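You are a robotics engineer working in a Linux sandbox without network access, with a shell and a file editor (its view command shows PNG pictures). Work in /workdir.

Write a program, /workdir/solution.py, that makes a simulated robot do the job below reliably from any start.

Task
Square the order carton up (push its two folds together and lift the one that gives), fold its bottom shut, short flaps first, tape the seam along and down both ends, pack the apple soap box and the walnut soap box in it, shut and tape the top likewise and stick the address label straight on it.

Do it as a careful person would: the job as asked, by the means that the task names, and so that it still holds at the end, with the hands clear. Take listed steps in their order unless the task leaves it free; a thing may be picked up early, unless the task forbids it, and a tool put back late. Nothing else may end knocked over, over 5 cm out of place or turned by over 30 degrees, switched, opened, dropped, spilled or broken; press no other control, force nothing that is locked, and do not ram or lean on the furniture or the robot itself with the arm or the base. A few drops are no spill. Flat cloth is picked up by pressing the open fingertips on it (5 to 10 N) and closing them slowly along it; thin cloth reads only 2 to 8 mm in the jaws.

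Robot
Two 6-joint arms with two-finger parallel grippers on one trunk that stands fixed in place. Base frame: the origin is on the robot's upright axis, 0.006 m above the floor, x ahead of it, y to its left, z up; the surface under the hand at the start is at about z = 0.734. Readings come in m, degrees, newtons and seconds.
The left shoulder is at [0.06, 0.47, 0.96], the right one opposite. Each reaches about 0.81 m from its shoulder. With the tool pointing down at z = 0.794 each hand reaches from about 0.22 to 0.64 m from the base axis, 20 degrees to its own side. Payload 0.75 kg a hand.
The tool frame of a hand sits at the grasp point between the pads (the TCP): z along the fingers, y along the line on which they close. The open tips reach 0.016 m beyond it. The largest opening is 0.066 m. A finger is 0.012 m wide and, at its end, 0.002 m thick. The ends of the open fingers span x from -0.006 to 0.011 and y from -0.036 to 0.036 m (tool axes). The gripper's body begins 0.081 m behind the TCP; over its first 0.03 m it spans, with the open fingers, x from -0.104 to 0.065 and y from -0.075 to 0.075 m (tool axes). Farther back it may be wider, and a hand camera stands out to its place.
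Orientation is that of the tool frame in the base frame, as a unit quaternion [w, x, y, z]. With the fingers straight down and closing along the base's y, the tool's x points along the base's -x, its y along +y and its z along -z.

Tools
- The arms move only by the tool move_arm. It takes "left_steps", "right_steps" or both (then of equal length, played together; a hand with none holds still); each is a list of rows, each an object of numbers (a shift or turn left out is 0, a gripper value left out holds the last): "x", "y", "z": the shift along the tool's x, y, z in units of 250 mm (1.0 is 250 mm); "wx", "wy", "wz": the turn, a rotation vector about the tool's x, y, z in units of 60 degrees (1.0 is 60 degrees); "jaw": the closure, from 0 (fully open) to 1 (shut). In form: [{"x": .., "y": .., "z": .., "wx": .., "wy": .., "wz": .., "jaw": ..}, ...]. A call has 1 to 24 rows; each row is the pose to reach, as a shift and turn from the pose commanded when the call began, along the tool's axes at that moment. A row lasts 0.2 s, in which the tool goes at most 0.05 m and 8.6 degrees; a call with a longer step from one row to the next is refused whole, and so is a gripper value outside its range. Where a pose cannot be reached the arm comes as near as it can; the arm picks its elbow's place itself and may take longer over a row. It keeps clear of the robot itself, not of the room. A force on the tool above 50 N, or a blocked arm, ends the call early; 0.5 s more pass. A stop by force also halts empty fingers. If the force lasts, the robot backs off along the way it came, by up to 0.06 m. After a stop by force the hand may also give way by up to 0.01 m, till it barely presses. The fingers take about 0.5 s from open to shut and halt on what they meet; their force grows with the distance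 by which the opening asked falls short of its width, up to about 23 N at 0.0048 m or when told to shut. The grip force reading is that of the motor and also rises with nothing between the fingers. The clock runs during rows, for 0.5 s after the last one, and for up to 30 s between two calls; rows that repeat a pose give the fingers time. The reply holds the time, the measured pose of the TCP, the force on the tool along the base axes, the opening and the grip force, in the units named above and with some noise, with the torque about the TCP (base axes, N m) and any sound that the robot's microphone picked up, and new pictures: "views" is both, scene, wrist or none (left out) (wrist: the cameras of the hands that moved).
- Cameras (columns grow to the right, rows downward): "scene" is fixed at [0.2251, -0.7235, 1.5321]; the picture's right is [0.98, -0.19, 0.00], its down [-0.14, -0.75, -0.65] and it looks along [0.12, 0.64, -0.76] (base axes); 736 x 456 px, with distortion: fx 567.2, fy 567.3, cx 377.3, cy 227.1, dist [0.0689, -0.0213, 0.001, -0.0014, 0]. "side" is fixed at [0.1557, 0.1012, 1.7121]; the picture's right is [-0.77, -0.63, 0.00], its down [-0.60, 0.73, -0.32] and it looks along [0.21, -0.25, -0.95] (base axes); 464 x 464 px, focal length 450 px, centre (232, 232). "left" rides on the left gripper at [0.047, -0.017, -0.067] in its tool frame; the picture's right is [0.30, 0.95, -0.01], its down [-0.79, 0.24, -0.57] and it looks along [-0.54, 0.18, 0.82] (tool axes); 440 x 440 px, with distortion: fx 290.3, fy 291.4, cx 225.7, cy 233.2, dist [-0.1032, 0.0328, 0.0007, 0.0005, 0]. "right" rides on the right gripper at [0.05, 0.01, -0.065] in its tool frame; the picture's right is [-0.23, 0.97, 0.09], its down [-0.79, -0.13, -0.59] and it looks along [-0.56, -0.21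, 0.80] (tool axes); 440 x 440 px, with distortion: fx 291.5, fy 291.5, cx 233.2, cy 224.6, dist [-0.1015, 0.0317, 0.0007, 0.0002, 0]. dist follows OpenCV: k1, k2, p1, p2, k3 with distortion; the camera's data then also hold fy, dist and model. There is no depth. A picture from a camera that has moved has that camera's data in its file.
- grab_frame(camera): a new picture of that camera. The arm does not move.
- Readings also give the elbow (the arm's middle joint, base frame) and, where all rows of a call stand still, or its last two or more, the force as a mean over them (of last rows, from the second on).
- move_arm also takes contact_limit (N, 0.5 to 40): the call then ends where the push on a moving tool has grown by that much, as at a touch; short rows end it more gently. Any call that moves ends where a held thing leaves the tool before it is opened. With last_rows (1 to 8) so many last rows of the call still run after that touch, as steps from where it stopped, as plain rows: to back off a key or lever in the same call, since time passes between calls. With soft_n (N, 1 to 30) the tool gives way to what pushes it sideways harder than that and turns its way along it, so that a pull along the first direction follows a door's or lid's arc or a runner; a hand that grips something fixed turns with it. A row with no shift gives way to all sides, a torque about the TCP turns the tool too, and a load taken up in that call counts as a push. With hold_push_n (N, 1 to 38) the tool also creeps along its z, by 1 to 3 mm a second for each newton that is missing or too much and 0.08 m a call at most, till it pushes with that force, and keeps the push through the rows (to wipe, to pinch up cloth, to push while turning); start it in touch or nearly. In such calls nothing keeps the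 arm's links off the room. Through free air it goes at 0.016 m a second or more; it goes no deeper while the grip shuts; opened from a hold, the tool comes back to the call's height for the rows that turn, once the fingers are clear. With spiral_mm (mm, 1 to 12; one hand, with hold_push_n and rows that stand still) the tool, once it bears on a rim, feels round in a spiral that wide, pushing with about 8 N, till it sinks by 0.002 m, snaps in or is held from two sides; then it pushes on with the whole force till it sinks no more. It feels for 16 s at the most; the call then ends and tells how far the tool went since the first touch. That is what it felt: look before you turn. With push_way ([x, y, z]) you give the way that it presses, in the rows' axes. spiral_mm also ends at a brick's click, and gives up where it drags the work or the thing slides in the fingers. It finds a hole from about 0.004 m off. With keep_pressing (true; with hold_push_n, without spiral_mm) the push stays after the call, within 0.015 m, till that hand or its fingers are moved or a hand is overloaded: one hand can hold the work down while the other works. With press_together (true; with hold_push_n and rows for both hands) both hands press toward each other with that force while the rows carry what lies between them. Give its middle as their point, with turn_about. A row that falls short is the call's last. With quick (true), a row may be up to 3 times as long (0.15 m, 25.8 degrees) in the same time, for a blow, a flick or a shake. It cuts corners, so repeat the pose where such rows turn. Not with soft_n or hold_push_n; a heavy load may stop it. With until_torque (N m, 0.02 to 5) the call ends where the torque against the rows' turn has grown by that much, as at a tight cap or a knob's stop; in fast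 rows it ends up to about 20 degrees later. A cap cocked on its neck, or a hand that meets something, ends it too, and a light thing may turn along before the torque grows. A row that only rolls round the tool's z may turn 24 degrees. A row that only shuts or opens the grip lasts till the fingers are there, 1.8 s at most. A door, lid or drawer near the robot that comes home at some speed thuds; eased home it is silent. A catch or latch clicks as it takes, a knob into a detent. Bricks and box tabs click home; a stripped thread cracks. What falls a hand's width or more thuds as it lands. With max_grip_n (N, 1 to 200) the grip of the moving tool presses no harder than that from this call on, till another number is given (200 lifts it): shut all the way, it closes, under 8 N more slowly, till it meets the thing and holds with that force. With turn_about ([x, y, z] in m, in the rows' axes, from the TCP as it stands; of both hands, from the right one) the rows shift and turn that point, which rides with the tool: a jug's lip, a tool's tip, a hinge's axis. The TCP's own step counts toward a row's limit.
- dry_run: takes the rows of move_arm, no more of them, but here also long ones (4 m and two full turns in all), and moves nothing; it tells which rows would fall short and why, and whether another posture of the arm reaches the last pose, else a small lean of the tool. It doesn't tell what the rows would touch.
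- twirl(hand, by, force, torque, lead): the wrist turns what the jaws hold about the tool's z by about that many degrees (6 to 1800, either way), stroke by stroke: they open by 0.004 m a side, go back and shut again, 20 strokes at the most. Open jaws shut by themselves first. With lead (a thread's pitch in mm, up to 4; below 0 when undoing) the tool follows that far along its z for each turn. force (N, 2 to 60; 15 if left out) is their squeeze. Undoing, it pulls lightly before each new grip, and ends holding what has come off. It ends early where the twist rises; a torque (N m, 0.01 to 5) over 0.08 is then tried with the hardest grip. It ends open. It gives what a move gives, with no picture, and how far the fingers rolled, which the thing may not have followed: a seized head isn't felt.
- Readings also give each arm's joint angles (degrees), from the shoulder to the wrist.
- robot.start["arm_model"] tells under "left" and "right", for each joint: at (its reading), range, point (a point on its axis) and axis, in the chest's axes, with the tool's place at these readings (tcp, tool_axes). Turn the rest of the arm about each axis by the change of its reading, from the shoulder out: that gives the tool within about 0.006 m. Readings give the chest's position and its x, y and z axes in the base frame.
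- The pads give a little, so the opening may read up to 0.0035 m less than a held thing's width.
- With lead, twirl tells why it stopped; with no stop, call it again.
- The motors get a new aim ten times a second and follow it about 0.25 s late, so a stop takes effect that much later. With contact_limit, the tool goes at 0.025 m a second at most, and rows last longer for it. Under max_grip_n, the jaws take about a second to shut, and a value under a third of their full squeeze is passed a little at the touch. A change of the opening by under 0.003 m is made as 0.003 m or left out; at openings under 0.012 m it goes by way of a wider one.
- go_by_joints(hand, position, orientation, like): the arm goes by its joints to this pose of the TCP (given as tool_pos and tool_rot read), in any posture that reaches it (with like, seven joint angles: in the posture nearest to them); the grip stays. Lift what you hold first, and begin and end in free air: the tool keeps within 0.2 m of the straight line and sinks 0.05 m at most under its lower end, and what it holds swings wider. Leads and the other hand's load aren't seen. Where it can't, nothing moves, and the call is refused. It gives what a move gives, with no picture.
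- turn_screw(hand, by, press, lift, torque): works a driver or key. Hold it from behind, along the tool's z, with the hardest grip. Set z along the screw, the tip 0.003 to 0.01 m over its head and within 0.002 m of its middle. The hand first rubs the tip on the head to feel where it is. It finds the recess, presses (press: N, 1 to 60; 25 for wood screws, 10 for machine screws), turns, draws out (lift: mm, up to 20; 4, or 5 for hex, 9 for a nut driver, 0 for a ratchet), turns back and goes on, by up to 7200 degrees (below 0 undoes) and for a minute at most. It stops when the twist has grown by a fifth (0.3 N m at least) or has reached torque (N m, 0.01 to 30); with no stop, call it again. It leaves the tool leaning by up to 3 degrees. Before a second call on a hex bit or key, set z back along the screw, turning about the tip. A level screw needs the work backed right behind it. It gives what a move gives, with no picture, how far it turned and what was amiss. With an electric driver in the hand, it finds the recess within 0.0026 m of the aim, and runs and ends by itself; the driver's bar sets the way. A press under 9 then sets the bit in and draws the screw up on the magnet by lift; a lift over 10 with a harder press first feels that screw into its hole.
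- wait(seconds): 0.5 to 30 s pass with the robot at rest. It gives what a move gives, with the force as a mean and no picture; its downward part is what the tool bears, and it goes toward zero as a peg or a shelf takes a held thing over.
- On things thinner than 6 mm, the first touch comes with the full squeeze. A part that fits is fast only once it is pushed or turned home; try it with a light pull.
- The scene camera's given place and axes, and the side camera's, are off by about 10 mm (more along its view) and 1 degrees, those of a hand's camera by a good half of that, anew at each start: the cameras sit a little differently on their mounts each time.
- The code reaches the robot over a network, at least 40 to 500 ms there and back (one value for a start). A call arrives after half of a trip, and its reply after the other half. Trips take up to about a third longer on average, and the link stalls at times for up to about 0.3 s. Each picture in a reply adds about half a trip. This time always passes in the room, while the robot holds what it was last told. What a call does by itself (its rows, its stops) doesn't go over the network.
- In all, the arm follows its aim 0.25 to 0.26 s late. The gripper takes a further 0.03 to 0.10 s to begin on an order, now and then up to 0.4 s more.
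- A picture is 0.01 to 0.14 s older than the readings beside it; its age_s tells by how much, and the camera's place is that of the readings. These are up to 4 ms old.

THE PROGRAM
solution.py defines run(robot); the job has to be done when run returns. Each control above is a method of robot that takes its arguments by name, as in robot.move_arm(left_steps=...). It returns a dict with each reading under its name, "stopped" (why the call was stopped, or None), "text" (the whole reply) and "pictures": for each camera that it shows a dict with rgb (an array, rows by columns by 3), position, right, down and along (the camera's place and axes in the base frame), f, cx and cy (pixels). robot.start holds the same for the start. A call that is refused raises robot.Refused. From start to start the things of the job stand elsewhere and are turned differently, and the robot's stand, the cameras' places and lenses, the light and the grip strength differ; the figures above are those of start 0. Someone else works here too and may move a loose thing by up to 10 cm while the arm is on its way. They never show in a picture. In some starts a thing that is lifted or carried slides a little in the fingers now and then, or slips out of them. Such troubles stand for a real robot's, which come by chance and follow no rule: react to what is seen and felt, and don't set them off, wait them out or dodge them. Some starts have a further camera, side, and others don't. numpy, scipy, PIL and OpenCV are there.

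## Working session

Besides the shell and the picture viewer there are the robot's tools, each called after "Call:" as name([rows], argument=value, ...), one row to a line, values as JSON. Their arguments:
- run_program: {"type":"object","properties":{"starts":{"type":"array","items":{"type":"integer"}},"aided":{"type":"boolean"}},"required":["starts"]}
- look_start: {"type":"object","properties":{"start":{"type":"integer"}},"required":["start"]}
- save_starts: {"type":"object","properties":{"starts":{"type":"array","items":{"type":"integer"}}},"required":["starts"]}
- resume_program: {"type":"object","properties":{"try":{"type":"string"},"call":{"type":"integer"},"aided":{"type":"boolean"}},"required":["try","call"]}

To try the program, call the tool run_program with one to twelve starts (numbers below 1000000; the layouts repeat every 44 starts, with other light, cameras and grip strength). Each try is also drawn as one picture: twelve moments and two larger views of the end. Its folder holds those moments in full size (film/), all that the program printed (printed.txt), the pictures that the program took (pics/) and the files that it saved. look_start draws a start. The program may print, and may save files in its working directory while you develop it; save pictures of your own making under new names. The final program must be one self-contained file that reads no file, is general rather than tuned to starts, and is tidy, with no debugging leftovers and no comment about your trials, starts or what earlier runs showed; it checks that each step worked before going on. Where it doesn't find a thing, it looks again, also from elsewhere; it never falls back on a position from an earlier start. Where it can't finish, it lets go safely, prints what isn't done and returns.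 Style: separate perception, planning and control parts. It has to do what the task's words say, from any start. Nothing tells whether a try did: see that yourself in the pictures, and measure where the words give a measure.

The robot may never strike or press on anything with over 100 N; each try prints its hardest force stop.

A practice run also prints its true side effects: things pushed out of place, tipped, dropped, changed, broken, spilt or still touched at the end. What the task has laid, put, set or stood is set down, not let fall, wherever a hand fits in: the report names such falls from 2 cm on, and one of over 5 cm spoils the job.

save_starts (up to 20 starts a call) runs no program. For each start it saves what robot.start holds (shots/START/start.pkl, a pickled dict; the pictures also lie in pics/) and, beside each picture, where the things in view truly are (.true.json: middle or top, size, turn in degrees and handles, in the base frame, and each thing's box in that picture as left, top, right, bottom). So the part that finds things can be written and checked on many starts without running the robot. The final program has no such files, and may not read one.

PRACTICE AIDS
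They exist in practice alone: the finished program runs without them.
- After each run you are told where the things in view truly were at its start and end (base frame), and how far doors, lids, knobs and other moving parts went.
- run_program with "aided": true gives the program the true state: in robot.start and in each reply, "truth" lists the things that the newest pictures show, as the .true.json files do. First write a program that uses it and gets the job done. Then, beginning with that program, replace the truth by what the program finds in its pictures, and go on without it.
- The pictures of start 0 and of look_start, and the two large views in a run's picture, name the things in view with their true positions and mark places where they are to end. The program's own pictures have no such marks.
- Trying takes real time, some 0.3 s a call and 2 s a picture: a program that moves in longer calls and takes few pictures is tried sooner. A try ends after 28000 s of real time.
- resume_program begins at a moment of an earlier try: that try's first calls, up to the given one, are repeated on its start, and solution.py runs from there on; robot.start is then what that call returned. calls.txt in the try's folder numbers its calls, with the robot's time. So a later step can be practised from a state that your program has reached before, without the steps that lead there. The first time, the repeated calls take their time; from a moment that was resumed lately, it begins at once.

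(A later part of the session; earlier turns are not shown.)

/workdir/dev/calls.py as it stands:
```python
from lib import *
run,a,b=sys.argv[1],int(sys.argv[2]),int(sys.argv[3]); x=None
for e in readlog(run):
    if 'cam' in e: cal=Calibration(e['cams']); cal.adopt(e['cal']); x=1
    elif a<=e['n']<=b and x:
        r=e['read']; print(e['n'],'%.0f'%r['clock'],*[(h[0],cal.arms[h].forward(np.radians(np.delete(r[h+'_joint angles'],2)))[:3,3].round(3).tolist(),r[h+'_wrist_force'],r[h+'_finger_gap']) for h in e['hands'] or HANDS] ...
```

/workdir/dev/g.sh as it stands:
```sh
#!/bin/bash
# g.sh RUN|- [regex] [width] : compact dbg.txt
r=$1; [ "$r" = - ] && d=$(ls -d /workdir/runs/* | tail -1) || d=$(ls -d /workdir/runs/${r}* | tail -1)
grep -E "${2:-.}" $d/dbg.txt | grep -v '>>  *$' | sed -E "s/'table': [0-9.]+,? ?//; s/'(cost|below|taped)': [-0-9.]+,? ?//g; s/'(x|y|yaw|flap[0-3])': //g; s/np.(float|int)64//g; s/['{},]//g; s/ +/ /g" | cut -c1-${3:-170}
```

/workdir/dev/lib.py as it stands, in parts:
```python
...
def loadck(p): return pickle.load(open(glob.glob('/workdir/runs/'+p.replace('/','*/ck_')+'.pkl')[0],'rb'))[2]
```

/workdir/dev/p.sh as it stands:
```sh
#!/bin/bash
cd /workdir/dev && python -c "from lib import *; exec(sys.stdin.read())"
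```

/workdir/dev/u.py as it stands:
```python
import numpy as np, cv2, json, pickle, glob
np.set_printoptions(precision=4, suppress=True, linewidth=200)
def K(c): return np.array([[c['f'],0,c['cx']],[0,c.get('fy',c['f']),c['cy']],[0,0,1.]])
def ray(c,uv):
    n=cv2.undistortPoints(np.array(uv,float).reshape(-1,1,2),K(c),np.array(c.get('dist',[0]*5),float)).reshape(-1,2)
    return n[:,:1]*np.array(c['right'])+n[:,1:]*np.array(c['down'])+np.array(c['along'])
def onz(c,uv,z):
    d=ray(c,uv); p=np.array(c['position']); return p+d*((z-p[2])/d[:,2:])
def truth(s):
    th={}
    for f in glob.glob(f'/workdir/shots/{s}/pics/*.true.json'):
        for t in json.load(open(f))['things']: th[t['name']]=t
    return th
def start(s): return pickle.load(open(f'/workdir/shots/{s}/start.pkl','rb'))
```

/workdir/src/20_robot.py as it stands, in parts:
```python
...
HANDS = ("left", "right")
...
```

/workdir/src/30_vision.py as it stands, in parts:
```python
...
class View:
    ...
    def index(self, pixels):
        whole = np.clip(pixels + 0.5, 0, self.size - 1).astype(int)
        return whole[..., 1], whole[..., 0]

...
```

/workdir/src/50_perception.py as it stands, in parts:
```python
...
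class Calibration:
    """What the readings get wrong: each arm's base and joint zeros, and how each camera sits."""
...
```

View /workdir/pics/m.png

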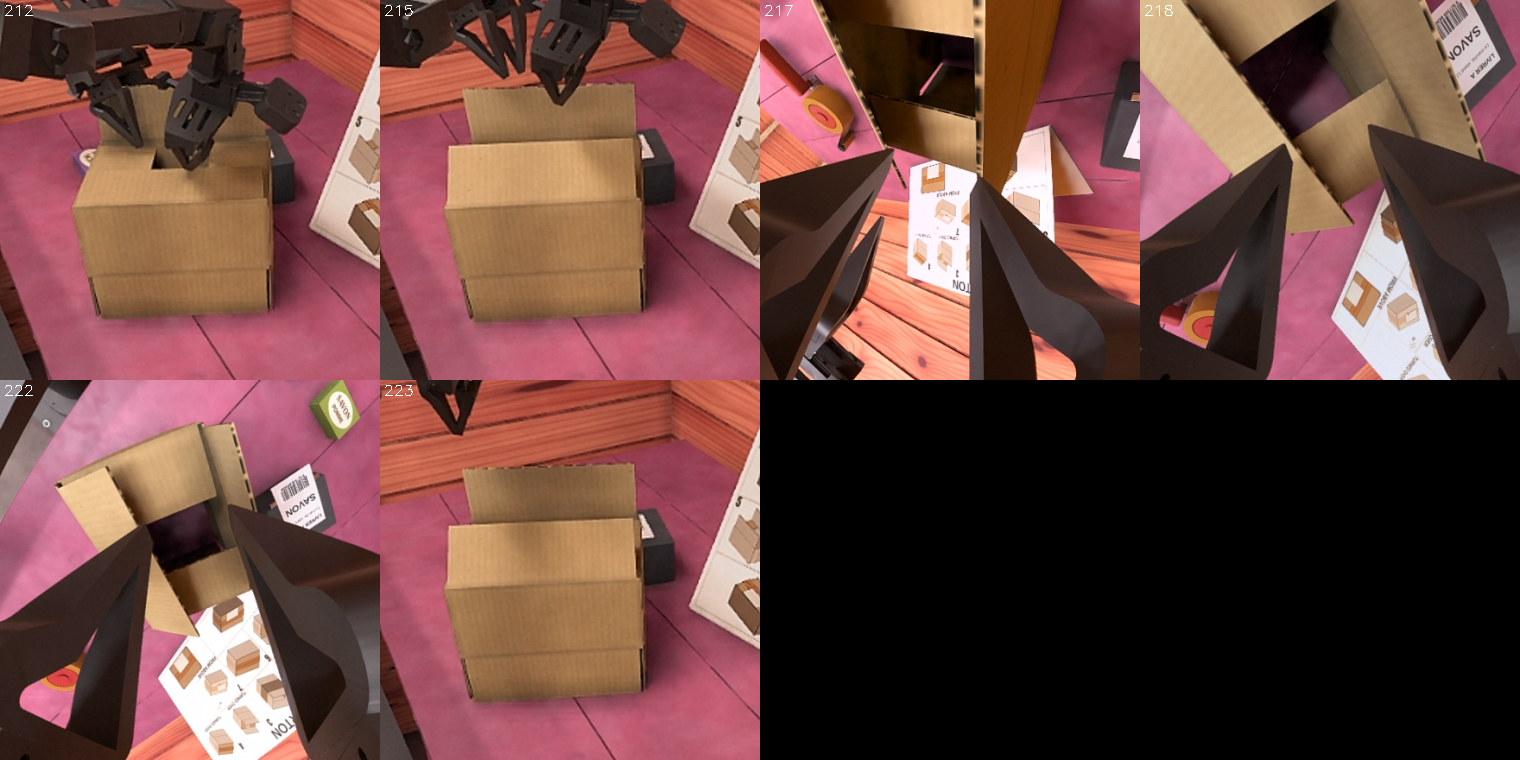

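```bash
cd /workdir && dev/g.sh 069_start24 . 230 | grep -v station | sed -n 71,90p; dev/g.sh 061_start3 'fold the flaps' 200;  dev/g.sh 054_start3 'fold' 200
```

```text
189 321s spread 0.001
190 325s spread 0.002
191 326s spread 0.002
196 328s see carton 0.427 -0.08 136.3 corner: 91.7 -0.1 88.7 0.8 95.8 agr [(0.7 112) (0.71 271) (0.63 93) (0.47 45)] res 0.91 err [-5. -1. -0.] -0.7
196 328s fold the flaps styles: left: (-1 15 30 0.045) right: (1 15 15 0.025) 2.247
202 337s see carton 0.429 -0.079 136.6 corner: 92.4 0.5 88.7 0.3 96.0 agr [(0.73 268) (0.76 186) (0.61 138) (0.57 77)] res 0.82 err [-2. -1. -0.] -0.4
211 355s l [ 0.408 -0.02 0.934] err [13. 11. 1.] 2deg F [1.5 4.2 18.6] gap 0.033
211 355s r [ 0.441 -0.11 0.939] err [-3. 1. 3.] 0deg F [-0.9 -2.3 18.0] gap 0.035
213 355s >> Ktf=-3 fbf=90 ftf=4 lbf=92 lw=87 rbf=93 (order ca [0.379 -0.167 0.865] -28.0 90)
218 358s see carton 0.41 -0.096 143.7 corner: 96.8 56.0 90.5 53.7 96.1 agr [(0.35 302) (0.29 203) (0.26 117) (0.2 110)] res 0.71 err [ 0. 1. -0.] -9.3
218 358s see carton 0.41 -0.097 153.7 corner: 87.1 56.3 90.4 52.2 95.2 agr [(0.56 250) (0.57 160) (0.3 102) (0.25 112)] res 0.76 err [ 1. -0. -0.] 0.7
224 373s see carton 0.406 -0.101 151.6 corner: 89.3 62.4 88.9 53.0 95.4 agr [(0.39 174) (0.62 257) (0.72 96)] res 0.89 err [-4. -5. -0.] -1.4
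224 373s flaps [-2.5 88.852 55. 95.368]
224 373s >> fbf=52 lbf=92 lw=87 rbf=93 (order ca [0.372 -0.164 0.865] -27.0 90)
224 373s Traceback (most recent call last):
 File "solution.py" line 2365 in run
 STEP[0] = k; D(===== k words); step(); STEP[0] = k + 1; CK(str(k + 1))
 ~~~~^^
 File "solution.py" line 2198 in shut
 self.fold(LONG)
568 720s fold the flaps styles: left: (-1 20 0 0) right: (1 20 0 0) 2.31
616 793s fold the flaps styles: left: (-1 15 30 0.025) right: (-1 15 15 0.025) 2.072
```

```bash
cd /workdir && dev/g.sh 069_start21 . 200 | grep -v station | grep -A14 'CK sq0' | head -18; python dev/calls.py 069_start21 128 132; ls runs/069_start21/film | head -20
```

```text
110 227s CK sq0
110 227s square the carton up along: 0 lean: 45 swing: 0 roll: 1 until: 88 1.725
116 234s see carton 0.364 -0.165 -94.8 corner: 22.4 -3.4 2.3 -0.2 -1.1 agr [(0.86 255) (0.85 257) (0.5 27) (0.42 65)] res 0.99 err [-1. 4. -0.] 0.2
124 248s l [ 0.376 -0.036 0.742] err [ 1. -0. 1.] 0deg F [-6.4 8.3 10.2] gap 0.0
124 248s r [ 0.346 -0.396 0.801] err [ 1. -0. 1.] 0deg F [-0.6 -0.2 -4.4] gap 0.066
125 253s l [ 0.372 -0.046 0.742] err [-2. -4. 1.] 0deg F [-3.1 5.0 5.8] gap 0.0
125 253s r [ 0.349 -0.356 0.842] err [1. 5. 2.] 1deg F [-0.1 -1.9 -4.1] gap 0.066
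129 253s >> lw=43 (order ca [0.366 -0.17 0.732] -95.0 0)
129 253s wider -0.009
131 262s ! stopped in row 24 (left hand): the arm was blocked (hand on something outside); the commanded pose is now the measured one 
131 268s Traceback (most recent call last):
 File "solution.py" line 2365 in run
 STEP[0] = k; D(===== k words); step(); STEP[0] = k + 1; CK(str(k + 1))
 ~~~~^^
 File "solution.py" line 2049 in square
130 262 ('l', [0.372, -0.046, 0.741], [-2.1, 0.0, 1.2], 0.0) ('r', [0.355, -0.25, 0.899], [-2.6, -3.3, 3.0], 0.0658) 
131 268 ('l', [0.43, 0.053, 0.893], [1.3, 0.0, 1.0], 0.0) ('r', [0.387, -0.216, 0.864], [6.0, 3.6, -3.2], 0.0661) stopped in row 24 (left hand): the arm was blocked (hand on 
00_0s.png
01_12s.png
02_41s.png
03_65s.png
04_88s.png
05_117s.png
06_135s.png
07_167s.png
08_189s.png
09_213s.png
10_247s.png
11_268s.png
```

```bash
cd /workdir && dev/g.sh 069_start9 . 260 | grep -v '^ ' | head -30; dev/g.sh 069_start27 'held|true mid' 260;  ls runs/069_start27/*held*
```

```text
0 0s ===== 0 find the things
44 112s see carton 0.336 -0.119 -89.3 agr [(0.55 219) (0.43 216) (0.55 150) (0.39 199) (0.5 251) (0.4 252) (0.64 212) (0.33 93) (0.37 207) (0.52 206) (0.38 211) (0.15 169) (0.64 204) (0.09 153) (0.5 211) (0.03 197)] res 0.98 err [36. 0. -4.] -0.3
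80 209s see carton 0.301 -0.122 -88.7 agr [(0.73 176) (0.95 142) (0.44 110) (0.39 185) (0.46 144) (0.59 139) (0.63 96) (0.62 76) (0.59 137) (0.75 155) (0.65 171) (0.85 101) (0.5 68) (0.6 101) (0.5 133) (0.8 89)] res 0.99
117 305s see carton 0.301 -0.12 -89.1 agr [(0.72 180) (0.94 145) (0.7 73) (0.59 118) (0.63 125) (0.51 102) (0.51 189) (0.53 121) (0.55 105) (0.65 116) (0.97 64) (0.91 110) (0.92 83) (0.79 125) (0.86 91) (0.66 171)] res 1.00
129 330s see leaflet 0.8 -0.215 -92.2 agr [(0.41 116) (0.62 103) (0.0 0) (0.0 0) (0.48 24)] res 0.61
129 330s see feeder 0.54 0.067 -118.5 agr [(0.73 190) (0.54 166) (0.19 93) (0.47 91) (0.0 0)] res 0.99 err [-1. -6. -5.] -0.5
129 330s see gun 0.461 -0.56 21.0 agr [(0.44 9) (0.63 173) (0.0 0) (0.0 0) (0.46 173)] res 1.00 err [ 1. 0. -5.] 0.0
129 330s see apple 0.317 0.19 -5.4 agr [(0.47 80) (0.72 78) (0.29 80) (0.54 57) (0.0 0)] res 0.61 err [-1. -4. -5.] -4.4
129 330s see walnut 0.388 0.093 -12.1 agr [(0.71 80) (0.8 62) (0.29 96) (0.49 69) (0.0 0)] res 0.44 err [ 1. -3. -5.] 0.9
129 330s edge [ 1. 0.175 -0.017 0. ]
129 330s CK 1
129 330s ===== 1 make room
129 330s goal [ 0.352 -0.169 0.74 ] [(1.0933551862250463) (2.657205669889314)]
129 330s move the walnut soap hand: left side: 1 lean: 0 tilt: 0 height: 0.09 1.828
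133 343s see walnut 0.385 0.094 -13.3 agr [(0.54 65) (1.0 1) (0.53 48)] res 0.65 err [-2. -2. -4.] -0.3
138 355s grip 0.053
140 363s l [0.384 0.319 0.762] err [ 4. -1. 1.] 0deg F [0.3 -0.4 2.9] gap 0.053
145 367s see walnut 0.382 0.32 -13.1 agr [(0.67 84) (0.41 17) (0.75 50)] res 0.74 err [-0. -3. -4.] -0.1
147 374s slide the carton along: 0 lean: 28 roll: 1 1.093
153 382s see carton 0.303 -0.118 -88.7 agr [(0.66 109) (0.86 96) (0.68 45) (0.57 45)] res 1.00 err [ 3. 1. -4.] 0.3
158 391s ! stopped in row 20 (right hand): the force on the tool passed its limit at 54 N (the readings are from after the stop); the commanded pose is now the measured one 
158 396s Traceback (most recent call last):
sol.Trouble: stopped in row 20 (right hand): the force on the tool passed its limit at 54 N (the readings are from after the stop); the commanded pose is now the measured one
257 421s held -0.034 0.028 42.327 [array([ 0.61 71. ]) array([0. 0.]) array([ 0.69 12. ])] 0.0978
257 421s true middle [5. 2. 5.]
261 424s held -0.036 0.028 42.391 [array([ 0.64 56. ]) array([0. 0.]) array([ 0.76 13. ])] 0.0452
261 424s true middle [3. 2. 5.]
265 426s held -0.04 0.028 42.31 [array([ 0.52 31. ]) array([0. 0.]) array([ 0.61 13. ])] 0.1731
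265 426s true middle [-1. 2. 5.]
runs/069_start27/d257_held.jpg
runs/069_start27/d261_held.jpg
runs/069_start27/d265_held.jpg
```

```bash
cd /workdir && python -c "
import cv2,numpy as np
a=cv2.imread('runs/069_start21/film/11_268s.png'); b=cv2.imread('runs/069_start27/d257_held.jpg'); print(a.shape,b.shape)
a=cv2.resize(a,(1000,int(1000*a.shape[0]/a.shape[1]))); b=cv2.resize(b[:,:500],(a.shape[0],)*2)
cv2.imwrite('pics/m.png',np.hstack([a,b]))"; cat src/50_perception.py
```

```text
(400, 640, 3) (500, 1500, 3)


# ======================================================================================
# Perception: finding things, and calibrating arms and cameras on them
# ======================================================================================

CHANCE = 0.35  # the support that an outline gets from edges that have nothing to do with it


def spread(half, step):
    count = int(half / step + 0.5)
    return np.arange(-count, count + 1) * step


def agreement(thing, views, reach=2.0, part=slice(None)):
    """How well the views bear the thing's outline out (0 to 1), and how many of its points are in sight."""
    outline, solids, support, count = thing.outline()[part], thing.solids(), 0.0, 0
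    for view in views:
        borne, clear = view.support(*view.normals(outline[view.sees(outline, solids)]), reach)
        support, count = support + borne.sum(), count + clear.sum()
    return support / max(count, 1), count


def evidence(thing, views, reach=2.0, part=slice(None)):
    share, count = agreement(thing, views, reach, part)
    return (share - 0.2) * count


def resemblance(thing, views):
    """How much of the thing shows its tint in the views, from 0 to 1."""
    alike, clear = np.sum([view.likeness(thing.patches(), thing.tint) for view in views], (0, 2))
    return alike / max(clear, 1)


def scan(variants, views, half, step, keep=4):
    """Slide each variant of a thing over the table, half (x, y) to either side; gives the best distinct finds."""
    everywhere = np.stack(np.meshgrid(spread(half[0], step), spread(half[1], step), [0.0]), -1).reshape(-1, 1, 3)
    finds = []
    for thing in variants:
        outline, solids, patches = thing.outline(), thing.solids(), thing.patches()
        colour = 0
        for view in views:
            alike, clear = view.likeness(patches[::len(patches) // 40 + 1] + everywhere, thing.tint)
            colour = colour + (alike - CHANCE * clear).mean(1)
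        likely = np.argsort(-colour)[:400]
        shifts, score = everywhere[likely], 0.6 * colour[likely]
        for view in views:
            shown = outline[view.sees(outline, solids)]
            shown = shown[::len(shown.points) // 130 + 1]
            points = (shown.points + shifts).astype(np.float32)
            at = view.project(points)
            normals = (view.project(points + 1e-3 * shown.along) - at)[..., ::-1] * [-1, 1]
            support, clear = view.support(at, normals, 1.5 + step * view.focal[0] / np.linalg.norm(view.eye - thing.place))
            score += (support - CHANCE * clear).sum(1) / max(len(shown.points), 1)
        for _ in range(keep):
            shift = shifts[score.argmax(), 0]
            finds.append((score.max(), thing.moved(shift)))
            score[np.linalg.norm(shifts[:, 0] - shift, axis=1) < 1.5 * step] = -9
    best = []
    for _, thing in sorted(finds, key=lambda find: -find[0]):
        if len(best) < keep and all(apart(thing, other) > 1.3 * step for other in best):
            best.append(thing)
    return best


def apart(thing, other):
    """How far two states of a thing are from each other, at the most."""
    return np.linalg.norm(thing.solids().corners() - other.solids().corners(), axis=-1).max()


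def refine(thing, views, reaches=(5, 3, 2, 1.3, 1), **doubts):
    """Fit the thing's place, and further values that are named with their doubt, to the views."""
    doubts = {"x": 0.01, "y": 0.01, "yaw": 5, **doubts}
    cameras = [view.T for view in views]

    def moved(x):
        return thing.changed(**{name: getattr(thing, name) + doubt * step for (name, doubt), step in zip(doubts.items(), x)})

    return moved(settle(lambda x: (moved(x).outline(), moved(x).solids(), cameras), np.zeros(len(doubts)), views, reaches))


def locate(variants, views, half, step, keep=4, **doubts):
    """The best fit, starting from what a scan finds and from the middle variant."""
    return max((refine(thing, views, **doubts) for thing in [variants[len(variants) // 2], *scan(variants, views, half, step, keep)]),
               key=lambda thing: evidence(thing, views) * (0.2 + resemblance(thing, views)))


def turned(thing, half, step):
    return [thing.changed(yaw=thing.yaw + by) for by in spread(half, step)]


def follow(thing, views, wide):
    """Find a thing again close to where it is expected, or in a wide area round that."""
    half, step, turns = (0.14, 0.009, (42, 6)) if wide else (0.02, 0.005, (6, 3))
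    if isinstance(thing, Soap) and wide:
        turns = 84, 12
    if not isinstance(thing, Carton) or thing.corner < 5:
        return locate(turned(thing, *turns), views, (half, half), step, 3)
    corners = np.clip(thing.corner + spread(0 if thing.taped or thing.below else 36 if wide else 12, 6), 2, 135)
    variants = [variant.changed(corner=corner) for variant in turned(thing, *turns) for corner in corners]
    return locate(variants, views, (half, half), step, 3, corner=5, **{f"flap{k}": 4 for k in range(4) if not thing.taped})


def with_flaps_found(carton, flaps, views):
    """The carton with these flaps at the angles that the views show, whatever was expected."""
    for k in flaps:
        carton = max((carton.folded([k], angle) for angle in np.arange(-10.0, 125, 2.5)),
                     key=lambda other: evidence(other, views) - 0.1 * abs(other.flaps - carton.flaps).sum())
    return carton


def convincing(thing, views):
    share, count = agreement(thing, views)
    return share > 0.47 and count > 35 and resemblance(thing, views) > 0.3


def table_edge(things, views):
    """The table's near edge, as a frame whose x points onto the table: the line at which the table's colour begins."""
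    solids, table = sum((thing.solids() for thing in things), Boxes()).grown(0.006), things[0].table
    xs, ys, best = np.arange(0.12, 0.45, 0.005), np.arange(-0.55, 0.38, 0.015), (-1, None)
    points = np.stack(np.meshgrid(xs, ys, [table]), -1).reshape(-1, 3)
    seen, alike = 0, 0
    for view in views:
        at = view.index(view.project(points))
        shown, hue = view.clear[at] & ~hidden(points, view.eye, solids), view.tone[at] @ [1, -1, 0]
        usual = hue[shown & (points[:, 0] > 0.36)]
        if len(usual) > 50:
            seen, alike = seen + shown, alike + shown * (hue > 0.6 * np.median(usual))
    wood = ((alike > 0.7 * seen) | hidden(points, points.mean(0) + 9 * UP, solids)).reshape(len(ys), len(xs))
    for turn in spread(12, 1):
        profile = np.mean([np.interp(xs - y * sin(turn), xs, row) for y, row in zip(ys, wood)], 0)
        rise = ndimage.gaussian_filter1d(profile, 2, order=1)
        if rise.max() > best[0]:
            best = rise.max(), pose((xs[rise.argmax()], 0, table), rotation(UP, turn))
    return best[1]


class Calibration:
    """What the readings get wrong: each arm's base and joint zeros, and how each camera sits."""

    ARM = np.r_[[0.006] * 3, [0.008] * 3, np.radians([1.2, 1, 1, 4, 2.5, 4])]
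    HAND_CAMERA = np.r_[0.004, 0.004, 0.007, [0.008] * 3]
    FIXED_CAMERA = np.r_[0.008, 0.008, 0.015, [0.015] * 3]

    def __init__(self, cameras):
        self.cameras = list(cameras)
        self.arms = {hand: Arm(hand) for hand in HANDS}
        self.adopt(np.zeros(24 + 6 * len(self.cameras)))

    def adopt(self, x):
        self.x = x
        for arm, errors in zip(self.arms.values(), x[:24].reshape(2, 12) * self.ARM):
            arm.base, arm.offsets = pose(arm.shoulder) @ untwist(errors[:6]), errors[6:]
        doubts = [self.HAND_CAMERA if name in HANDS else self.FIXED_CAMERA for name in self.cameras]
        self.mounts = dict(zip(self.cameras, untwist(x[24:].reshape(-1, 6) * doubts)))

    def true_poses(self, views):
        poses = np.array([view.given @ self.mounts[view.name] for view in views])
        for hand, arm in self.arms.items():
            own = [k for k, view in enumerate(views) if view.name == hand]
            if own:
                q = np.array([views[k].joints[hand] for k in own])
                poses[own] = arm.forward(q) @ inverse(Arm(hand).forward(q)) @ poses[own]
        return poses

    def prepare(self, view, margin=0.008):
        """Put a view's camera where it truly is, and leave the robot out of its picture."""
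        view.T = self.true_poses([view])[0]
        hulls = [STAND.grown(0.004).corners()]
        for hand, arm in self.arms.items():
            q, gap = view.joints[hand], view.gaps[hand]
            own = hand == view.name
            hulls.append(apply(arm.forward(q), finger_wedges(gap)) if own else arm.boxes(q, gap).grown(margin).corners())
        view.cover(np.concatenate(hulls))
        return view

    def improve(self, things, views, reaches, steady=0.15):
        """Fit the errors, the table's height and the places of the things to the views, all together."""
        count = len(self.x)

        def moved(x):
            steps = x[count + 1:].reshape(-1, 3) * (0.03, 0.03, 5)
            return [thing.changed(x=thing.x + dx, y=thing.y + dy, yaw=thing.yaw + turn, table=things[0].table + 0.03 * x[count])
                    for thing, (dx, dy, turn) in zip(things, steps)]

        def arrange(x):
            self.adopt(x[:count])
            now = moved(x)
            return Outline.joined([thing.outline() for thing in now]), sum((thing.solids() for thing in now), Boxes()), self.true_poses(views)

        return moved(settle(arrange, np.r_[self.x, np.zeros(1 + 3 * len(things))], views, reaches, steady))

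    def rough(self, carton, views):
        """A first calibration, from fitting each view's camera to the flat carton on its own."""
        poses = [pose_over(carton, view) for view in views]
        weights = np.array([np.clip(evidence(carton, [view]) / 30, 0, 1) for view in views])
        marks = carton.outline().points[::40]

        def sights(cameras):
            return (marks - cameras[:, None, :3, 3]) @ cameras[:, :3, :3]

        wanted = sights(np.array(poses))

        def misfit(x):
            self.adopt(x[4:])
            cameras = pose(x[:3] * 0.02) @ about(carton.place, UP, x[3] * 2) @ self.true_poses(views)
            off = (sights(cameras) - wanted).reshape(len(views), -1) / (0.004 * np.sqrt(len(marks)))
            size = (off * off).sum(1, keepdims=True) + 1e-9
            return np.r_[x, (2 * weights[:, None] * off * np.sqrt(6 * np.log1p(size / 6) / size)).ravel()]

        x = least_squares(misfit, np.zeros(4 + len(self.x))).x
        self.adopt(x[4:])
        place = carton.place - x[:3] * 0.02
        return carton.changed(x=place[0], y=place[1], table=place[2], yaw=carton.yaw - x[3] * 2)


def pose_over(thing, view):
    """Find a camera's pose from a thing in its picture, though its reading may be off by ten degrees."""
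    outline, solids = thing.outline(), thing.solids()
    shown = outline[view.sees(outline, solids)][::3]
    span = 11 if view.name in HANDS else 2
    turns = np.stack(np.meshgrid(spread(span, 1), spread(span, 1), spread(span, 2.5)), -1).reshape(-1, 3)
    turns = Rotation.from_rotvec(np.radians(turns)).as_matrix()
    support, clear = view.support(view.pixels((shown.points - view.eye) @ view.T[:3, :3] @ turns), view.normals(shown)[1], 7)
    start = view.T @ pose(R=turns[(support - CHANCE * clear).sum(1).argmax()])
    settle(lambda x: (outline, solids, [start @ untwist(x * np.repeat([0.006, 0.03], 3))]), np.zeros(6), [view], (6, 4, 3, 2, 1.3, 1))
    return view.T
```

View /workdir/pics/m.png

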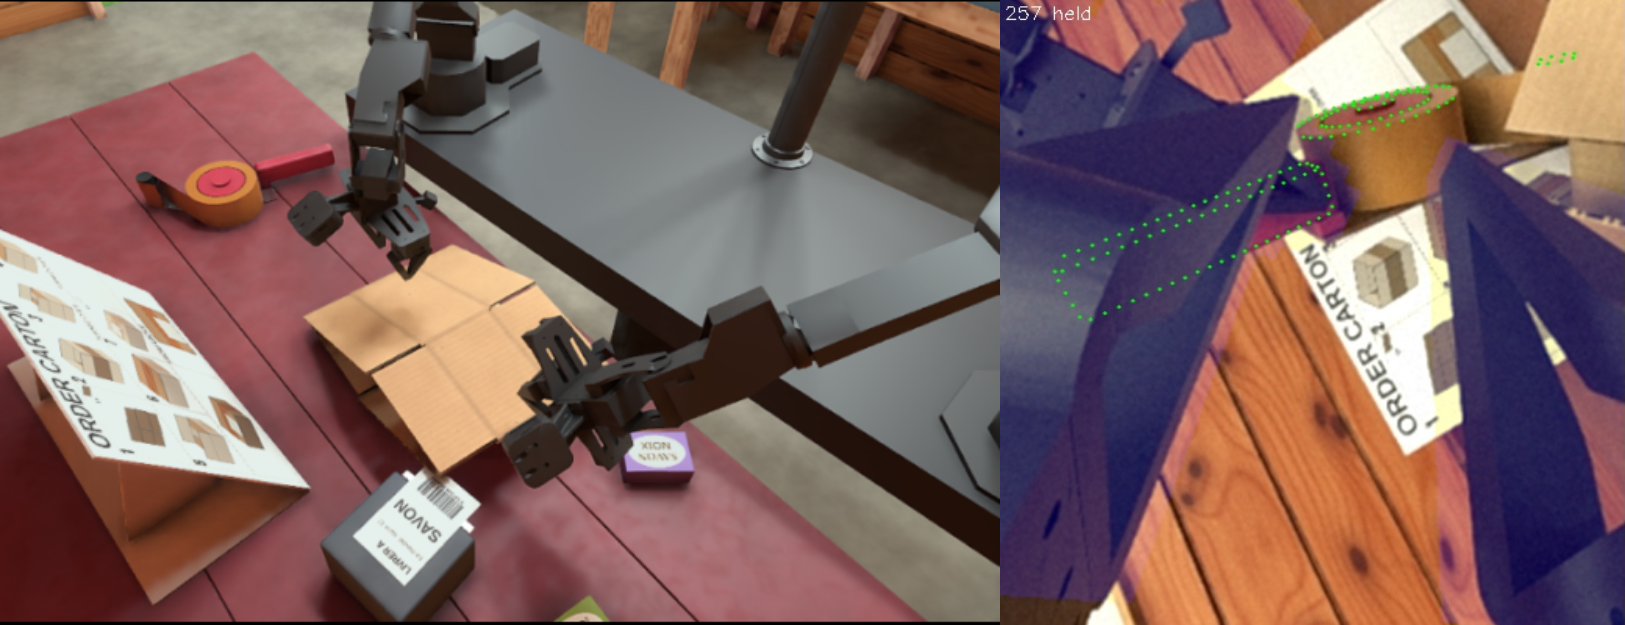

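```bash
cd /workdir && python dev/calls.py 069_start9 154 159; python -c "
import cv2,numpy as np,glob
a=cv2.imread(sorted(glob.glob('runs/069_start9/film/*.png'))[-1]); b=cv2.imread('runs/069_start9/d153_carton.jpg'); print(a.shape,b.shape)
a=cv2.resize(a,(800,500)); 
cv2.imwrite('pics/m.png',np.hstack([a,b[:,:500],b[:,-500:]]))"
```

```text
154 387 ('l', [0.299, -0.024, 0.821], [-1.6, 2.5, 0.9], 0.0655) ('r', [0.306, -0.358, 0.818], [-4.1, -1.3, 1.7], 0.0659) 
155 388 ('l', [0.303, -0.022, 0.82], [1.5, -2.9, 0.8], 0.0655) ('r', [0.31, -0.359, 0.817], [-3.2, -0.2, 1.8], 0.0659) 
156 390 ('l', [0.301, -0.021, 0.818], [0.6, -3.3, -1.5], 0.0655) ('r', [0.31, -0.358, 0.819], [5.6, 0.7, -2.2], 0.0659) 
157 391 ('l', [0.3, -0.022, 0.821], [-1.6, 3.1, -1.8], 0.0655) ('r', [0.308, -0.358, 0.818], [-4.2, -0.6, 0.9], 0.0659) 
158 396 ('l', [0.315, -0.068, 0.779], [4.9, -8.4, 0.2], 0.0651) ('r', [0.314, -0.359, 0.77], [1.2, -0.3, 8.8], 0.0655) stopped in row 20 (right hand): the force on the tool passed
(400, 640, 3) (500, 2000, 3)
```

View /workdir/pics/m.png

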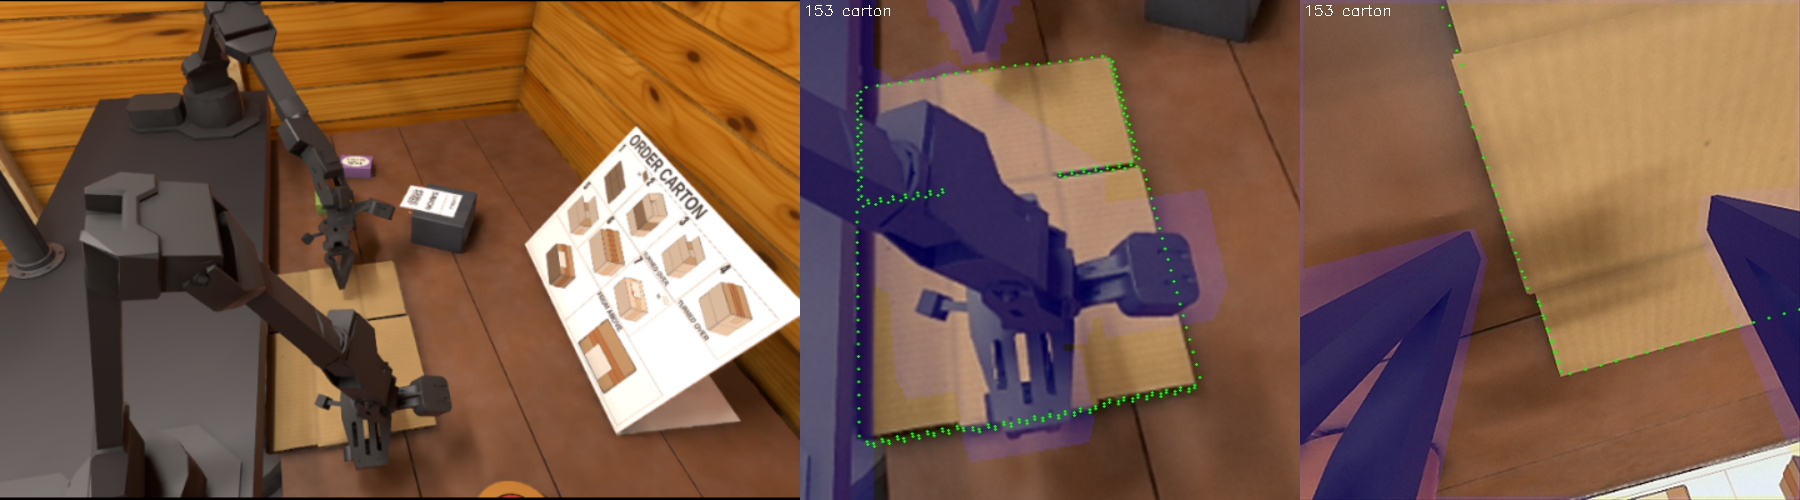

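```bash
cd /workdir && dev/p.sh <<'EOF'
import glob,os
seen=set()
np.set_printoptions(precision=1,suppress=True,linewidth=220)
for f in sorted(glob.glob('/workdir/runs/*/ck_1.pkl'))[::-1]:
    r=f.split('/')[-2]; s=r.split('start')[1]
    if s in seen: continue
    seen.add(s)
    try: j=loadck(r+'/1')
    except Exception as e: print(r,e); continue
    x=j.calibration.x
    for k,h in enumerate(HANDS):
        e=x[12*k:12*k+12]*Calibration.ARM; i=j.calibration.cameras.index(h); m=x[24+6*i:30+6*i]*Calibration.HAND_CAMERA
        print(r[4:],h[0],e[:3]*1e3,np.degrees(e[3:6]),'|',np.degrees(e[6:]),'|',m[:3]*1e3,np.degrees(m[3:]))
EOF
sed -n '/^def settle/,$p' src/30_vision.py; sed -n '/^class View/,/^def settle/p' src/30_vision.py | head -130
```

```text
start9 l [0.8 2.1 1.8] [-1.4  0.1  0. ] | [-0.2  2.2 -1.   0.8  0.1  2. ] | [-5.3 -0.1  8.4] [ 0.1 -0.1 -0. ]
start9 r [2.9 0.6 1.8] [-0.5  0.1  0.1] | [ 0.5 -0.1  0.1 -0.2  0.2  0. ] | [ 0.2 -4.6  8.8] [ 0.  -0.1 -0.1]
start27 l [-0.1 -2.3  2.2] [ 0.3  0.2 -0.1] | [ 0.8 -0.   0.1 -4.1 -0.  -0.4] | [ -1.1   3.  -10.9] [-0.1  0.1  0.1]
start27 r [-3.1  1.3  2.6] [-0.   0.2  0.1] | [ 0.5  0.1  0.  -0.2 -2.7  0.5] | [-5.1 -0.9  2.5] [-0.  -0.3 -0.2]
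start24 l [-4.2 -2.4  1.8] [ 0.4  0.1 -0.1] | [ 0.4 -0.1 -0.  -1.2 -1.   1.7] | [ 5.8  0.  -7.5] [ 0.  -0.1 -0.2]
start24 r [2.9 1.7 1.2] [0.  0.  0.1] | [ 0.4  0.1  0.2 -2.3  1.2 -0.8] | [1.1 0.3 2.5] [ 0.1 -0.3 -0.3]
start21 l [ 3.8  2.3 -1.2] [-0.   0.8  0. ] | [-0.1 -0.6 -0.1  0.5  1.4  2.7] | [-3.  -0.6 10.3] [0.3 0.3 0.2]
start21 r [3.4 1.  1.2] [ 0.3 -0.3 -0.1] | [-0.5  0.6  0.1  2.1  1.   1.1] | [-2.3 -5.6 -3.9] [-0.7 -0.1 -0.1]
start3 l [ 3.7  2.4 -2.9] [-0.1  0.6  0.1] | [-0.7 -0.9 -0.1  2.6  1.5  3.3] | [ 4.6 -4.1 -5.3] [ 0.2 -0.  -0.1]
start3 r [ 0.9 -2.5  3.3] [ 0.2 -0.2 -0.2] | [-1.   0.2  0.2  3.9 -0.4 -3.4] | [-2.9  1.6 -4.2] [0.1 0.1 0.1]
start12 l [-1.7 -1.3 -5.2] [-0.1  0.4 -0. ] | [ 0.2 -0.5  0.1  1.1 -1.5 -2.4] | [-4.2  2.5  4.3] [ 0.2 -0.4 -0.2]
start12 r [-3.9  1.  -0.8] [-0.3 -0.1  0. ] | [ 0.3  1.  -0.4 -3.3  0.4  1.4] | [ 6.  -5.2 -4.9] [-0.5  0.9  0.6]
start19 l [-1.8  1.2 -2.5] [-0.  -0.1  0.1] | [-0.4 -0.4  0.1  2.1 -0.3  2.4] | [ 7.1 -4.2  6.1] [0.8 0.2 0.1]
start19 r [ 1.1 -1.8  4.5] [0.1 0.1 0. ] | [ 0.1  0.6 -0.  -0.6  0.9 -0.3] | [  2.9  -5.7 -11. ] [-0.1 -0.1 -0.1]
def settle(arrange, x, views, reaches, steady=0.25):
    """Fit parameters to the edges in the views, by Gauss-Newton steps with fresh matches and a narrowing search.

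    x is scaled so that its prior is a unit normal distribution. arrange(x) gives an outline, the boxes that may hide
    it and the pose of each view's camera. Each camera may besides be turned a little, by about steady degrees.
    """
    turns = np.zeros((len(views), 3))

    def seen(x):
        outline, solids, cameras = arrange(x)
        return outline, solids, np.array(cameras) @ pose(R=Rotation.from_rotvec(np.radians(steady) * turns).as_matrix())

    for reach in reaches:
        outline, solids, cameras = seen(x)
        nudged = [seen(x + nudge) for nudge in 1e-4 * np.eye(len(x))]
        normal, gradient = np.eye(len(x) + turns.size), np.concatenate([x, turns.ravel()])
        for k, view in enumerate(views):
            view.T = cameras[k]
            shown = np.nonzero(view.sees(outline, solids) & view.clear[view.index(view.project(outline.points))])[0]
            if not len(shown):
                continue
            at, normals = view.normals(outline[shown])
            found, weight = view.match(at, normals, reach)
            local = (outline.points[shown] - view.eye) @ view.T[:3, :3]
            moved = [(o.points[shown] - T[k, :3, 3]) @ T[k, :3, :3] for o, _, T in nudged]
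            moved += [local - 1e-4 * np.radians(steady) * np.cross(axis, local) for axis in np.eye(3)]
            J = ((view.pixels(np.array(moved)) - at) * normals).sum(2) / 1e-4
            miss = ((at - found) * normals).sum(1)
            weight = weight / (1 + (miss / (0.8 * reach)) ** 2) ** 2
            columns = np.r_[:len(x), len(x) + 3 * k:len(x) + 3 * k + 3]
            normal[np.ix_(columns, columns)] += (J * weight) @ J.T
            gradient[columns] += J @ (weight * miss)
        step = np.linalg.solve(normal, gradient)
        x, turns = x - step[:len(x)], turns - step[len(x):].reshape(-1, 3)
    for view, camera in zip(views, arrange(x)[2]):
        view.T = camera
    return x
class View:
    """An undistorted picture with its camera. T is where the camera truly is, as far as known."""

    def __init__(self, name, picture, joints, gaps):
        self.name, self.joints, self.gaps = name, joints, gaps
        self.focal = np.array([picture["f"], picture.get("fy", picture["f"])], float)
        self.centre = np.array([picture["cx"], picture["cy"]], float)
        R = Rotation.from_matrix(np.column_stack([picture["right"], picture["down"], picture["along"]])).as_matrix()
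        self.given = self.T = pose(picture["position"], R)
        rgb = np.ascontiguousarray(picture["rgb"], np.uint8)
        self.size = np.array(rgb.shape[1::-1])
        K = np.array([[self.focal[0], 0, self.centre[0]], [0, self.focal[1], self.centre[1]], [0, 0, 1]])
        source = cv2.initUndistortRectifyMap(K, np.asarray(picture.get("dist", np.zeros(5)), float), None, K,
                                             rgb.shape[1::-1], cv2.CV_32FC2)[0]
        self.rgb = cv2.remap(rgb, source, None, cv2.INTER_CUBIC, borderMode=cv2.BORDER_REPLICATE)
        self.inside = ndimage.binary_erosion(((source >= 0) & (source <= self.size - 1)).all(2), iterations=3)
        self.clear = self.inside
        self.tone = np.log(cv2.GaussianBlur(self.rgb.astype(np.float32), (0, 0), 0.7) + 30)
        self.slopes = [cv2.Scharr(self.tone, -1, dx, 1 - dx, scale=1 / 32) for dx in (1, 0)]
        self._distances, self._tints = None, {}

    @property
    def eye(self):
        return self.T[:3, 3]

    def pixels(self, seen):
        return self.centre + self.focal * seen[..., :2] / np.maximum(seen[..., 2:], 1e-4)

    def project(self, points):
        return self.pixels((points - self.eye) @ self.T[:3, :3])

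    def on_level(self, pixels, z):
        """Where the rays through these pixels meet the level plane at height z."""
        flat = (np.asarray(pixels, float) - self.centre) / self.focal
        rays = flat @ self.T[:3, :2].T + self.T[:3, 2]
        return self.eye + rays * (z - self.eye[2]) / np.minimum(rays[..., 2:], -1e-3)

    def index(self, pixels):
        whole = np.clip(pixels + 0.5, 0, self.size - 1).astype(int)
        return whole[..., 1], whole[..., 0]

    def cover(self, hulls):
        """Leave out the parts of the picture that these convex bodies (given by their corners) fill."""
        covered = np.zeros(self.inside.shape, np.uint8)
        for corners in (hulls - self.eye) @ self.T[:3, :3]:
            front, behind = corners[corners[:, 2] > 0.01], corners[corners[:, 2] <= 0.01]
            cuts = [a + (b - a) * (a[2] - 0.01) / (a[2] - b[2]) for a in front for b in behind]
            if len(front):
                cv2.fillConvexPoly(covered, cv2.convexHull(self.pixels(np.vstack([front, *cuts])).astype(np.int32)), 1)
        self.clear = self.inside & (covered == 0)

    def sees(self, outline, solids):
        sight = unit(self.eye - outline.points)
        facing = ((outline.faces * sight[:, None]).sum(2) > 0.08).any(1)
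        return facing & ~hidden(outline.points, self.eye, solids) & (abs((sight * outline.along).sum(1)) < 0.95)

    def normals(self, outline):
        """Where an outline's points are in the picture, and the directions across it."""
        at = self.project(outline.points)
        return at, unit(self.project(outline.points + 1e-4 * outline.along) - at + 1e-12) @ [[0, 1], [-1, 0]]

    @property
    def distances(self):
        """For faint and for strong edges of each direction: how far each pixel is from one."""
        if self._distances is None:
            dx, dy = self.slopes
            angle = 0.5 * np.arctan2(2 * cv2.blur((dx * dy).sum(2), (3, 3)), cv2.blur((dx * dx - dy * dy).sum(2), (3, 3)))
            grain = np.median(np.hypot(dx, dy).max(2))
            self._distances = np.empty((2, DIRECTIONS) + angle.shape, np.float16)
            for k, least in enumerate((max(0.018, 2.5 * grain), max(0.05, 5 * grain))):
                edges = cv2.Canny((dx * 4000).astype(np.int16), (dy * 4000).astype(np.int16),
                                  float(3000 * least), float(5000 * least), L2gradient=True) > 0
                for d in range(DIRECTIONS):
                    alike = edges & (abs(np.sin(angle - d * np.pi / DIRECTIONS)) < 0.27)
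                    self._distances[k, d] = np.minimum(cv2.distanceTransform((~alike).astype(np.uint8), cv2.DIST_L2, 3), 99)
        return self._distances

    def support(self, at, normals, reach):
        """How well an edge within reach (pixels) bears out each point, from 0 to 1, and whether it is in sight."""
        rows, columns = self.index(at)
        direction = np.round(np.arctan2(normals[..., 1], normals[..., 0]) * DIRECTIONS / np.pi).astype(int) % DIRECTIONS
        off = self.distances[:, direction, rows, columns].astype(np.float32) / reach
        clear = self.clear[rows, columns]
        return np.maximum(1 - off * off, 0).mean(0) * clear, clear

    def likeness(self, points, tint):
        """How well the colour at each point fits the tint, from 0 to 1, and whether it is in sight.

        A tint gives ranges for log(green / red), log(blue / green) and log(green).
        """
        if tint not in self._tints:
            red, green, blue = np.log(cv2.GaussianBlur(self.rgb.astype(np.float32), (0, 0), 1) + 15).transpose(2, 0, 1)
            beyond = [np.maximum(low - value, value - high) for value, (low, high) in zip((green - red, blue - green, green), tint)]
            self._tints[tint] = np.clip(0.8 - np.max(beyond, 0) / 0.12, 0, 1).astype(np.float16)
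        at = self.index(self.project(points))
        return self._tints[tint][at] * self.clear[at], self.clear[at]

    def sample(self, image, at):
        values = cv2.remap(image, np.clip(at, -9, 9999).reshape(len(at), -1, 2).astype(np.float32), None, cv2.INTER_LINEAR)
        return values.reshape(at.shape[:-1] + image.shape[2:])

    def match(self, at, normals, reach):
        """For each point, the likeliest edge on its normal: where it is, and a weight."""
        offsets = np.arange(-np.ceil(2 * reach) - 1, np.ceil(2 * reach) + 2)
        probe = at[:, None] + offsets[:, None] * normals[:, None]
        aside = normals[:, None, ::-1] * [1.2, -1.2]
        dx, dy = (sum(self.sample(slope, probe + k * aside) for k in (-1, 0, 1)) / 3 for slope in self.slopes)
        nx, ny = normals.T[:, :, None, None]
        across = np.sqrt(((dx * nx + dy * ny) ** 2).mean(2))
        strength = np.maximum(across - 1.5 * np.sqrt(((dx * ny - dy * nx) ** 2).mean(2)), 0)[:, 1:-1]
        before, here, after = across[:, :-2], across[:, 1:-1], across[:, 2:]
        place = offsets[1:-1] + 0.5 * (after - before) / np.maximum(2 * here - before - after, 1e-6)
        weight = (here >= before) * (here > after) * strength ** 2 / (strength ** 2 + 0.03 ** 2)
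        best = np.arange(len(at)), (weight * np.exp(-0.5 * (place / reach) ** 2)).argmax(1)
        found = at + np.clip(place[best], -99, 99)[:, None] * normals
        return found, weight[best] * self.clear[self.index(at)] * ~claimed(at, normals, found)


def claimed(at, normals, found):
    """Which found edges lie clearly nearer to another, parallel line of the outline than to the one that sought them."""
    tangents = normals[:, ::-1] * [1, -1]
    across = abs(found @ normals.T - (at * normals).sum(1))
    along = abs(found @ tangents.T - (at * tangents).sum(1))
    return ((abs(normals @ normals.T) > 0.98) & (along < 7) & (across < np.diag(across)[:, None] - 0.6)).any(1)


def settle(arrange, x, views, reaches, steady=0.25):
```

```bash
cd /workdir && sed -n 1,200p dev/lib.py | cut -c1-220; sed -n '1,/^class View/p' src/30_vision.py
```

```text
import os; os.environ["OMP_NUM_THREADS"]=os.environ["OPENBLAS_NUM_THREADS"]="1"
import sys,glob; sys.path.insert(0,'/workdir/dev')
import pickle,json,time
from u import truth,start
for f in sorted(glob.glob('/workdir/src/*.py')): exec(compile(open(f).read(),f,'exec'))
np.set_printoptions(precision=4, suppress=True, linewidth=220)
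def out(n,im): cv2.imwrite('/workdir/pics/'+n+'.png',im[:,:,::-1])
def mkview(cam,pic,rd): return View(cam,pic,{h:np.radians(np.delete(rd[h+'_joint angles'],2)) for h in HANDS},{h:rd[h+'_finger_gap'] for h in HANDS})
def dots(v,*sets,sc=2):
    im=cv2.resize(v.rgb,None,fx=sc,fy=sc,interpolation=cv2.INTER_CUBIC); m=cv2.resize((~v.clear).astype(np.uint8),im.shape[1::-1],interpolation=cv2.INTER_NEAREST)>0; im[m,2]=im[m,2]//2+90
    for P,col in zip(sets,((0,255,0),(0,128,255),(255,255,0))):
        for u in v.project(P):
            if abs(u).max()<3000: cv2.circle(im,tuple((((u+.5)*sc-.5)*8).astype(int)),9,col,-1,cv2.LINE_AA,3)
    return im
def grid(ims,cols,n='m'):
    h=max(i.shape[0] for i in ims); w=max(i.shape[1] for i in ims); W=np.zeros((h*((len(ims)+cols-1)//cols),w*cols,3),np.uint8)
    for k,i in enumerate(ims): W[h*(k//cols):h*(k//cols)+i.shape[0],w*(k%cols):w*(k%cols)+i.shape[1]]=i
    out(n,W)
def readlog(run):
    L=[]
    with open(glob.glob(f'/workdir/runs/{run}*/log.pkl')[0] if '_' not in str(run) else f'/workdir/runs/{run}/log.pkl','rb') as f:
        while True:
            try: L.append(pickle.load(f))
            except EOFError: return L
def logview(e,x=None):
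    cal=Calibration(e['cams']); cal.adopt(e['cal'] if x is None else x); v=mkview(e['cam'],dict(e['pic'],rgb=cv2.imdecode(e['pic']['rgb'],1)),e['read']); v.n=e['n']
    v.truth={t['name'].replace('order carton ',''):t for t in e['truth'] or []}; v.cal=cal; v.things={}; v.force=e['force']
    for n,(c,d) in e['things'].items(): t=v.things[n]=object.__new__(globals()[c]); vars(t).update(d)
    return cal.prepare(v)
def logviews(run,a=0,b=9999): return [logview(e) for e in readlog(run) if 'cam' in e and a<=e['n']<=b]
def over(v,*things,size=400,pad=25):
    im=v.rgb.copy(); im[~v.clear,2]=im[~v.clear,2]//2+70; P=np.vstack([t.outline().points[v.sees(t.outline(),t.solids())] for t in things]); u=v.project(P)
    lo,hi=np.clip(u.min(0)-pad,0,v.size-60).astype(int),np.clip(u.max(0)+pad,60,v.size).astype(int); sc=size/(hi-lo).max()
    im=cv2.warpAffine(im,np.array([[sc,0,-sc*lo[0]],[0,sc,-sc*lo[1]]]),(size,size),flags=cv2.INTER_CUBIC)
    for p in (u-lo)*sc:
        if abs(p).max()<3000: cv2.circle(im,tuple((p*8).astype(int)),7,(0,255,0),-1,cv2.LINE_AA,3)
    return im
import types; sys.modules['sol']=sys.modules[__name__]
exec(open('/workdir/dev/why.py').read())
def D(*a): print(*a)
def loadck(p): return pickle.load(open(glob.glob('/workdir/runs/'+p.replace('/','*/ck_')+'.pkl')[0],'rb'))[2]


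# ======================================================================================
# Perception: pictures, and fitting the outlines of known things to their edges
# ======================================================================================

DIRECTIONS = 12  # edges are sorted into so many directions


class Outline:
    """Points on the edges of a thing, with the edge's direction and the normals of the two faces that meet there."""

    def __init__(self, points, along, faces):
        self.points = np.asarray(points, float)
        self.along = np.broadcast_to(along, self.points.shape)
        self.faces = np.broadcast_to(faces, (len(self.points), 2, 3))

    @classmethod
    def line(cls, a, b, count, faces=(UP, UP)):
        a, b = np.asarray(a, float), np.asarray(b, float)
        return cls(a + np.outer((np.arange(count) + 0.5) / count, b - a), unit(b - a), faces)

    @classmethod
    def circle(cls, centre, radius, count, start=0, stop=360):
        turns = spin(2, np.radians(start + (stop - start) * (np.arange(count) + 0.5) / count))
        return cls(centre + radius * turns[..., 0], turns[..., 1], (UP, UP))

    @classmethod
    def polygon(cls, corners, spacing, face=UP):
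        corners = np.asarray(corners, float)
        return cls.joined([cls.line(a, b, int(np.linalg.norm(b - a) / spacing + 0.53), (face, face))
                           for a, b in zip(corners, np.roll(corners, -1, 0))])

    @classmethod
    def box(cls, half, spacing):
        lines, E = [], np.eye(3)
        for i, j, k in ((0, 1, 2), (1, 2, 0), (2, 0, 1)):
            for s, t in ((1, 1), (1, -1), (-1, 1), (-1, -1)):
                middle = (s * E[j] + t * E[k]) * half
                lines.append(cls.line(middle - E[i] * half, middle + E[i] * half, int(2 * half[i] / spacing), (s * E[j], t * E[k])))
        return cls.joined(lines)

    @classmethod
    def joined(cls, parts):
        return cls(*(np.concatenate([getattr(p, name) for p in parts]) for name in ("points", "along", "faces")))

    def at(self, T):
        return Outline(apply(T, self.points), self.along @ T[:3, :3].T, self.faces @ T[:3, :3].T)

    def __getitem__(self, which):
        return Outline(self.points[which], self.along[which], self.faces[which])


def hidden(points, eye, solids):
    """Which points lie behind one of the boxes."""
    R, centre = solids.T[:, :3, :3], solids.T[:, None, :3, 3]
    start, ray = (eye - centre) @ R, (points - eye) @ R + 1e-12
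    half = np.maximum(solids.half[:, None] - 0.0004, 1e-4) * np.sign(ray)
    enter, leave = ((-half - start) / ray).max(2), ((half - start) / ray).min(2)
    return ((enter < leave) & (enter < 1) & (leave > 0)).any(0)


class View:
```

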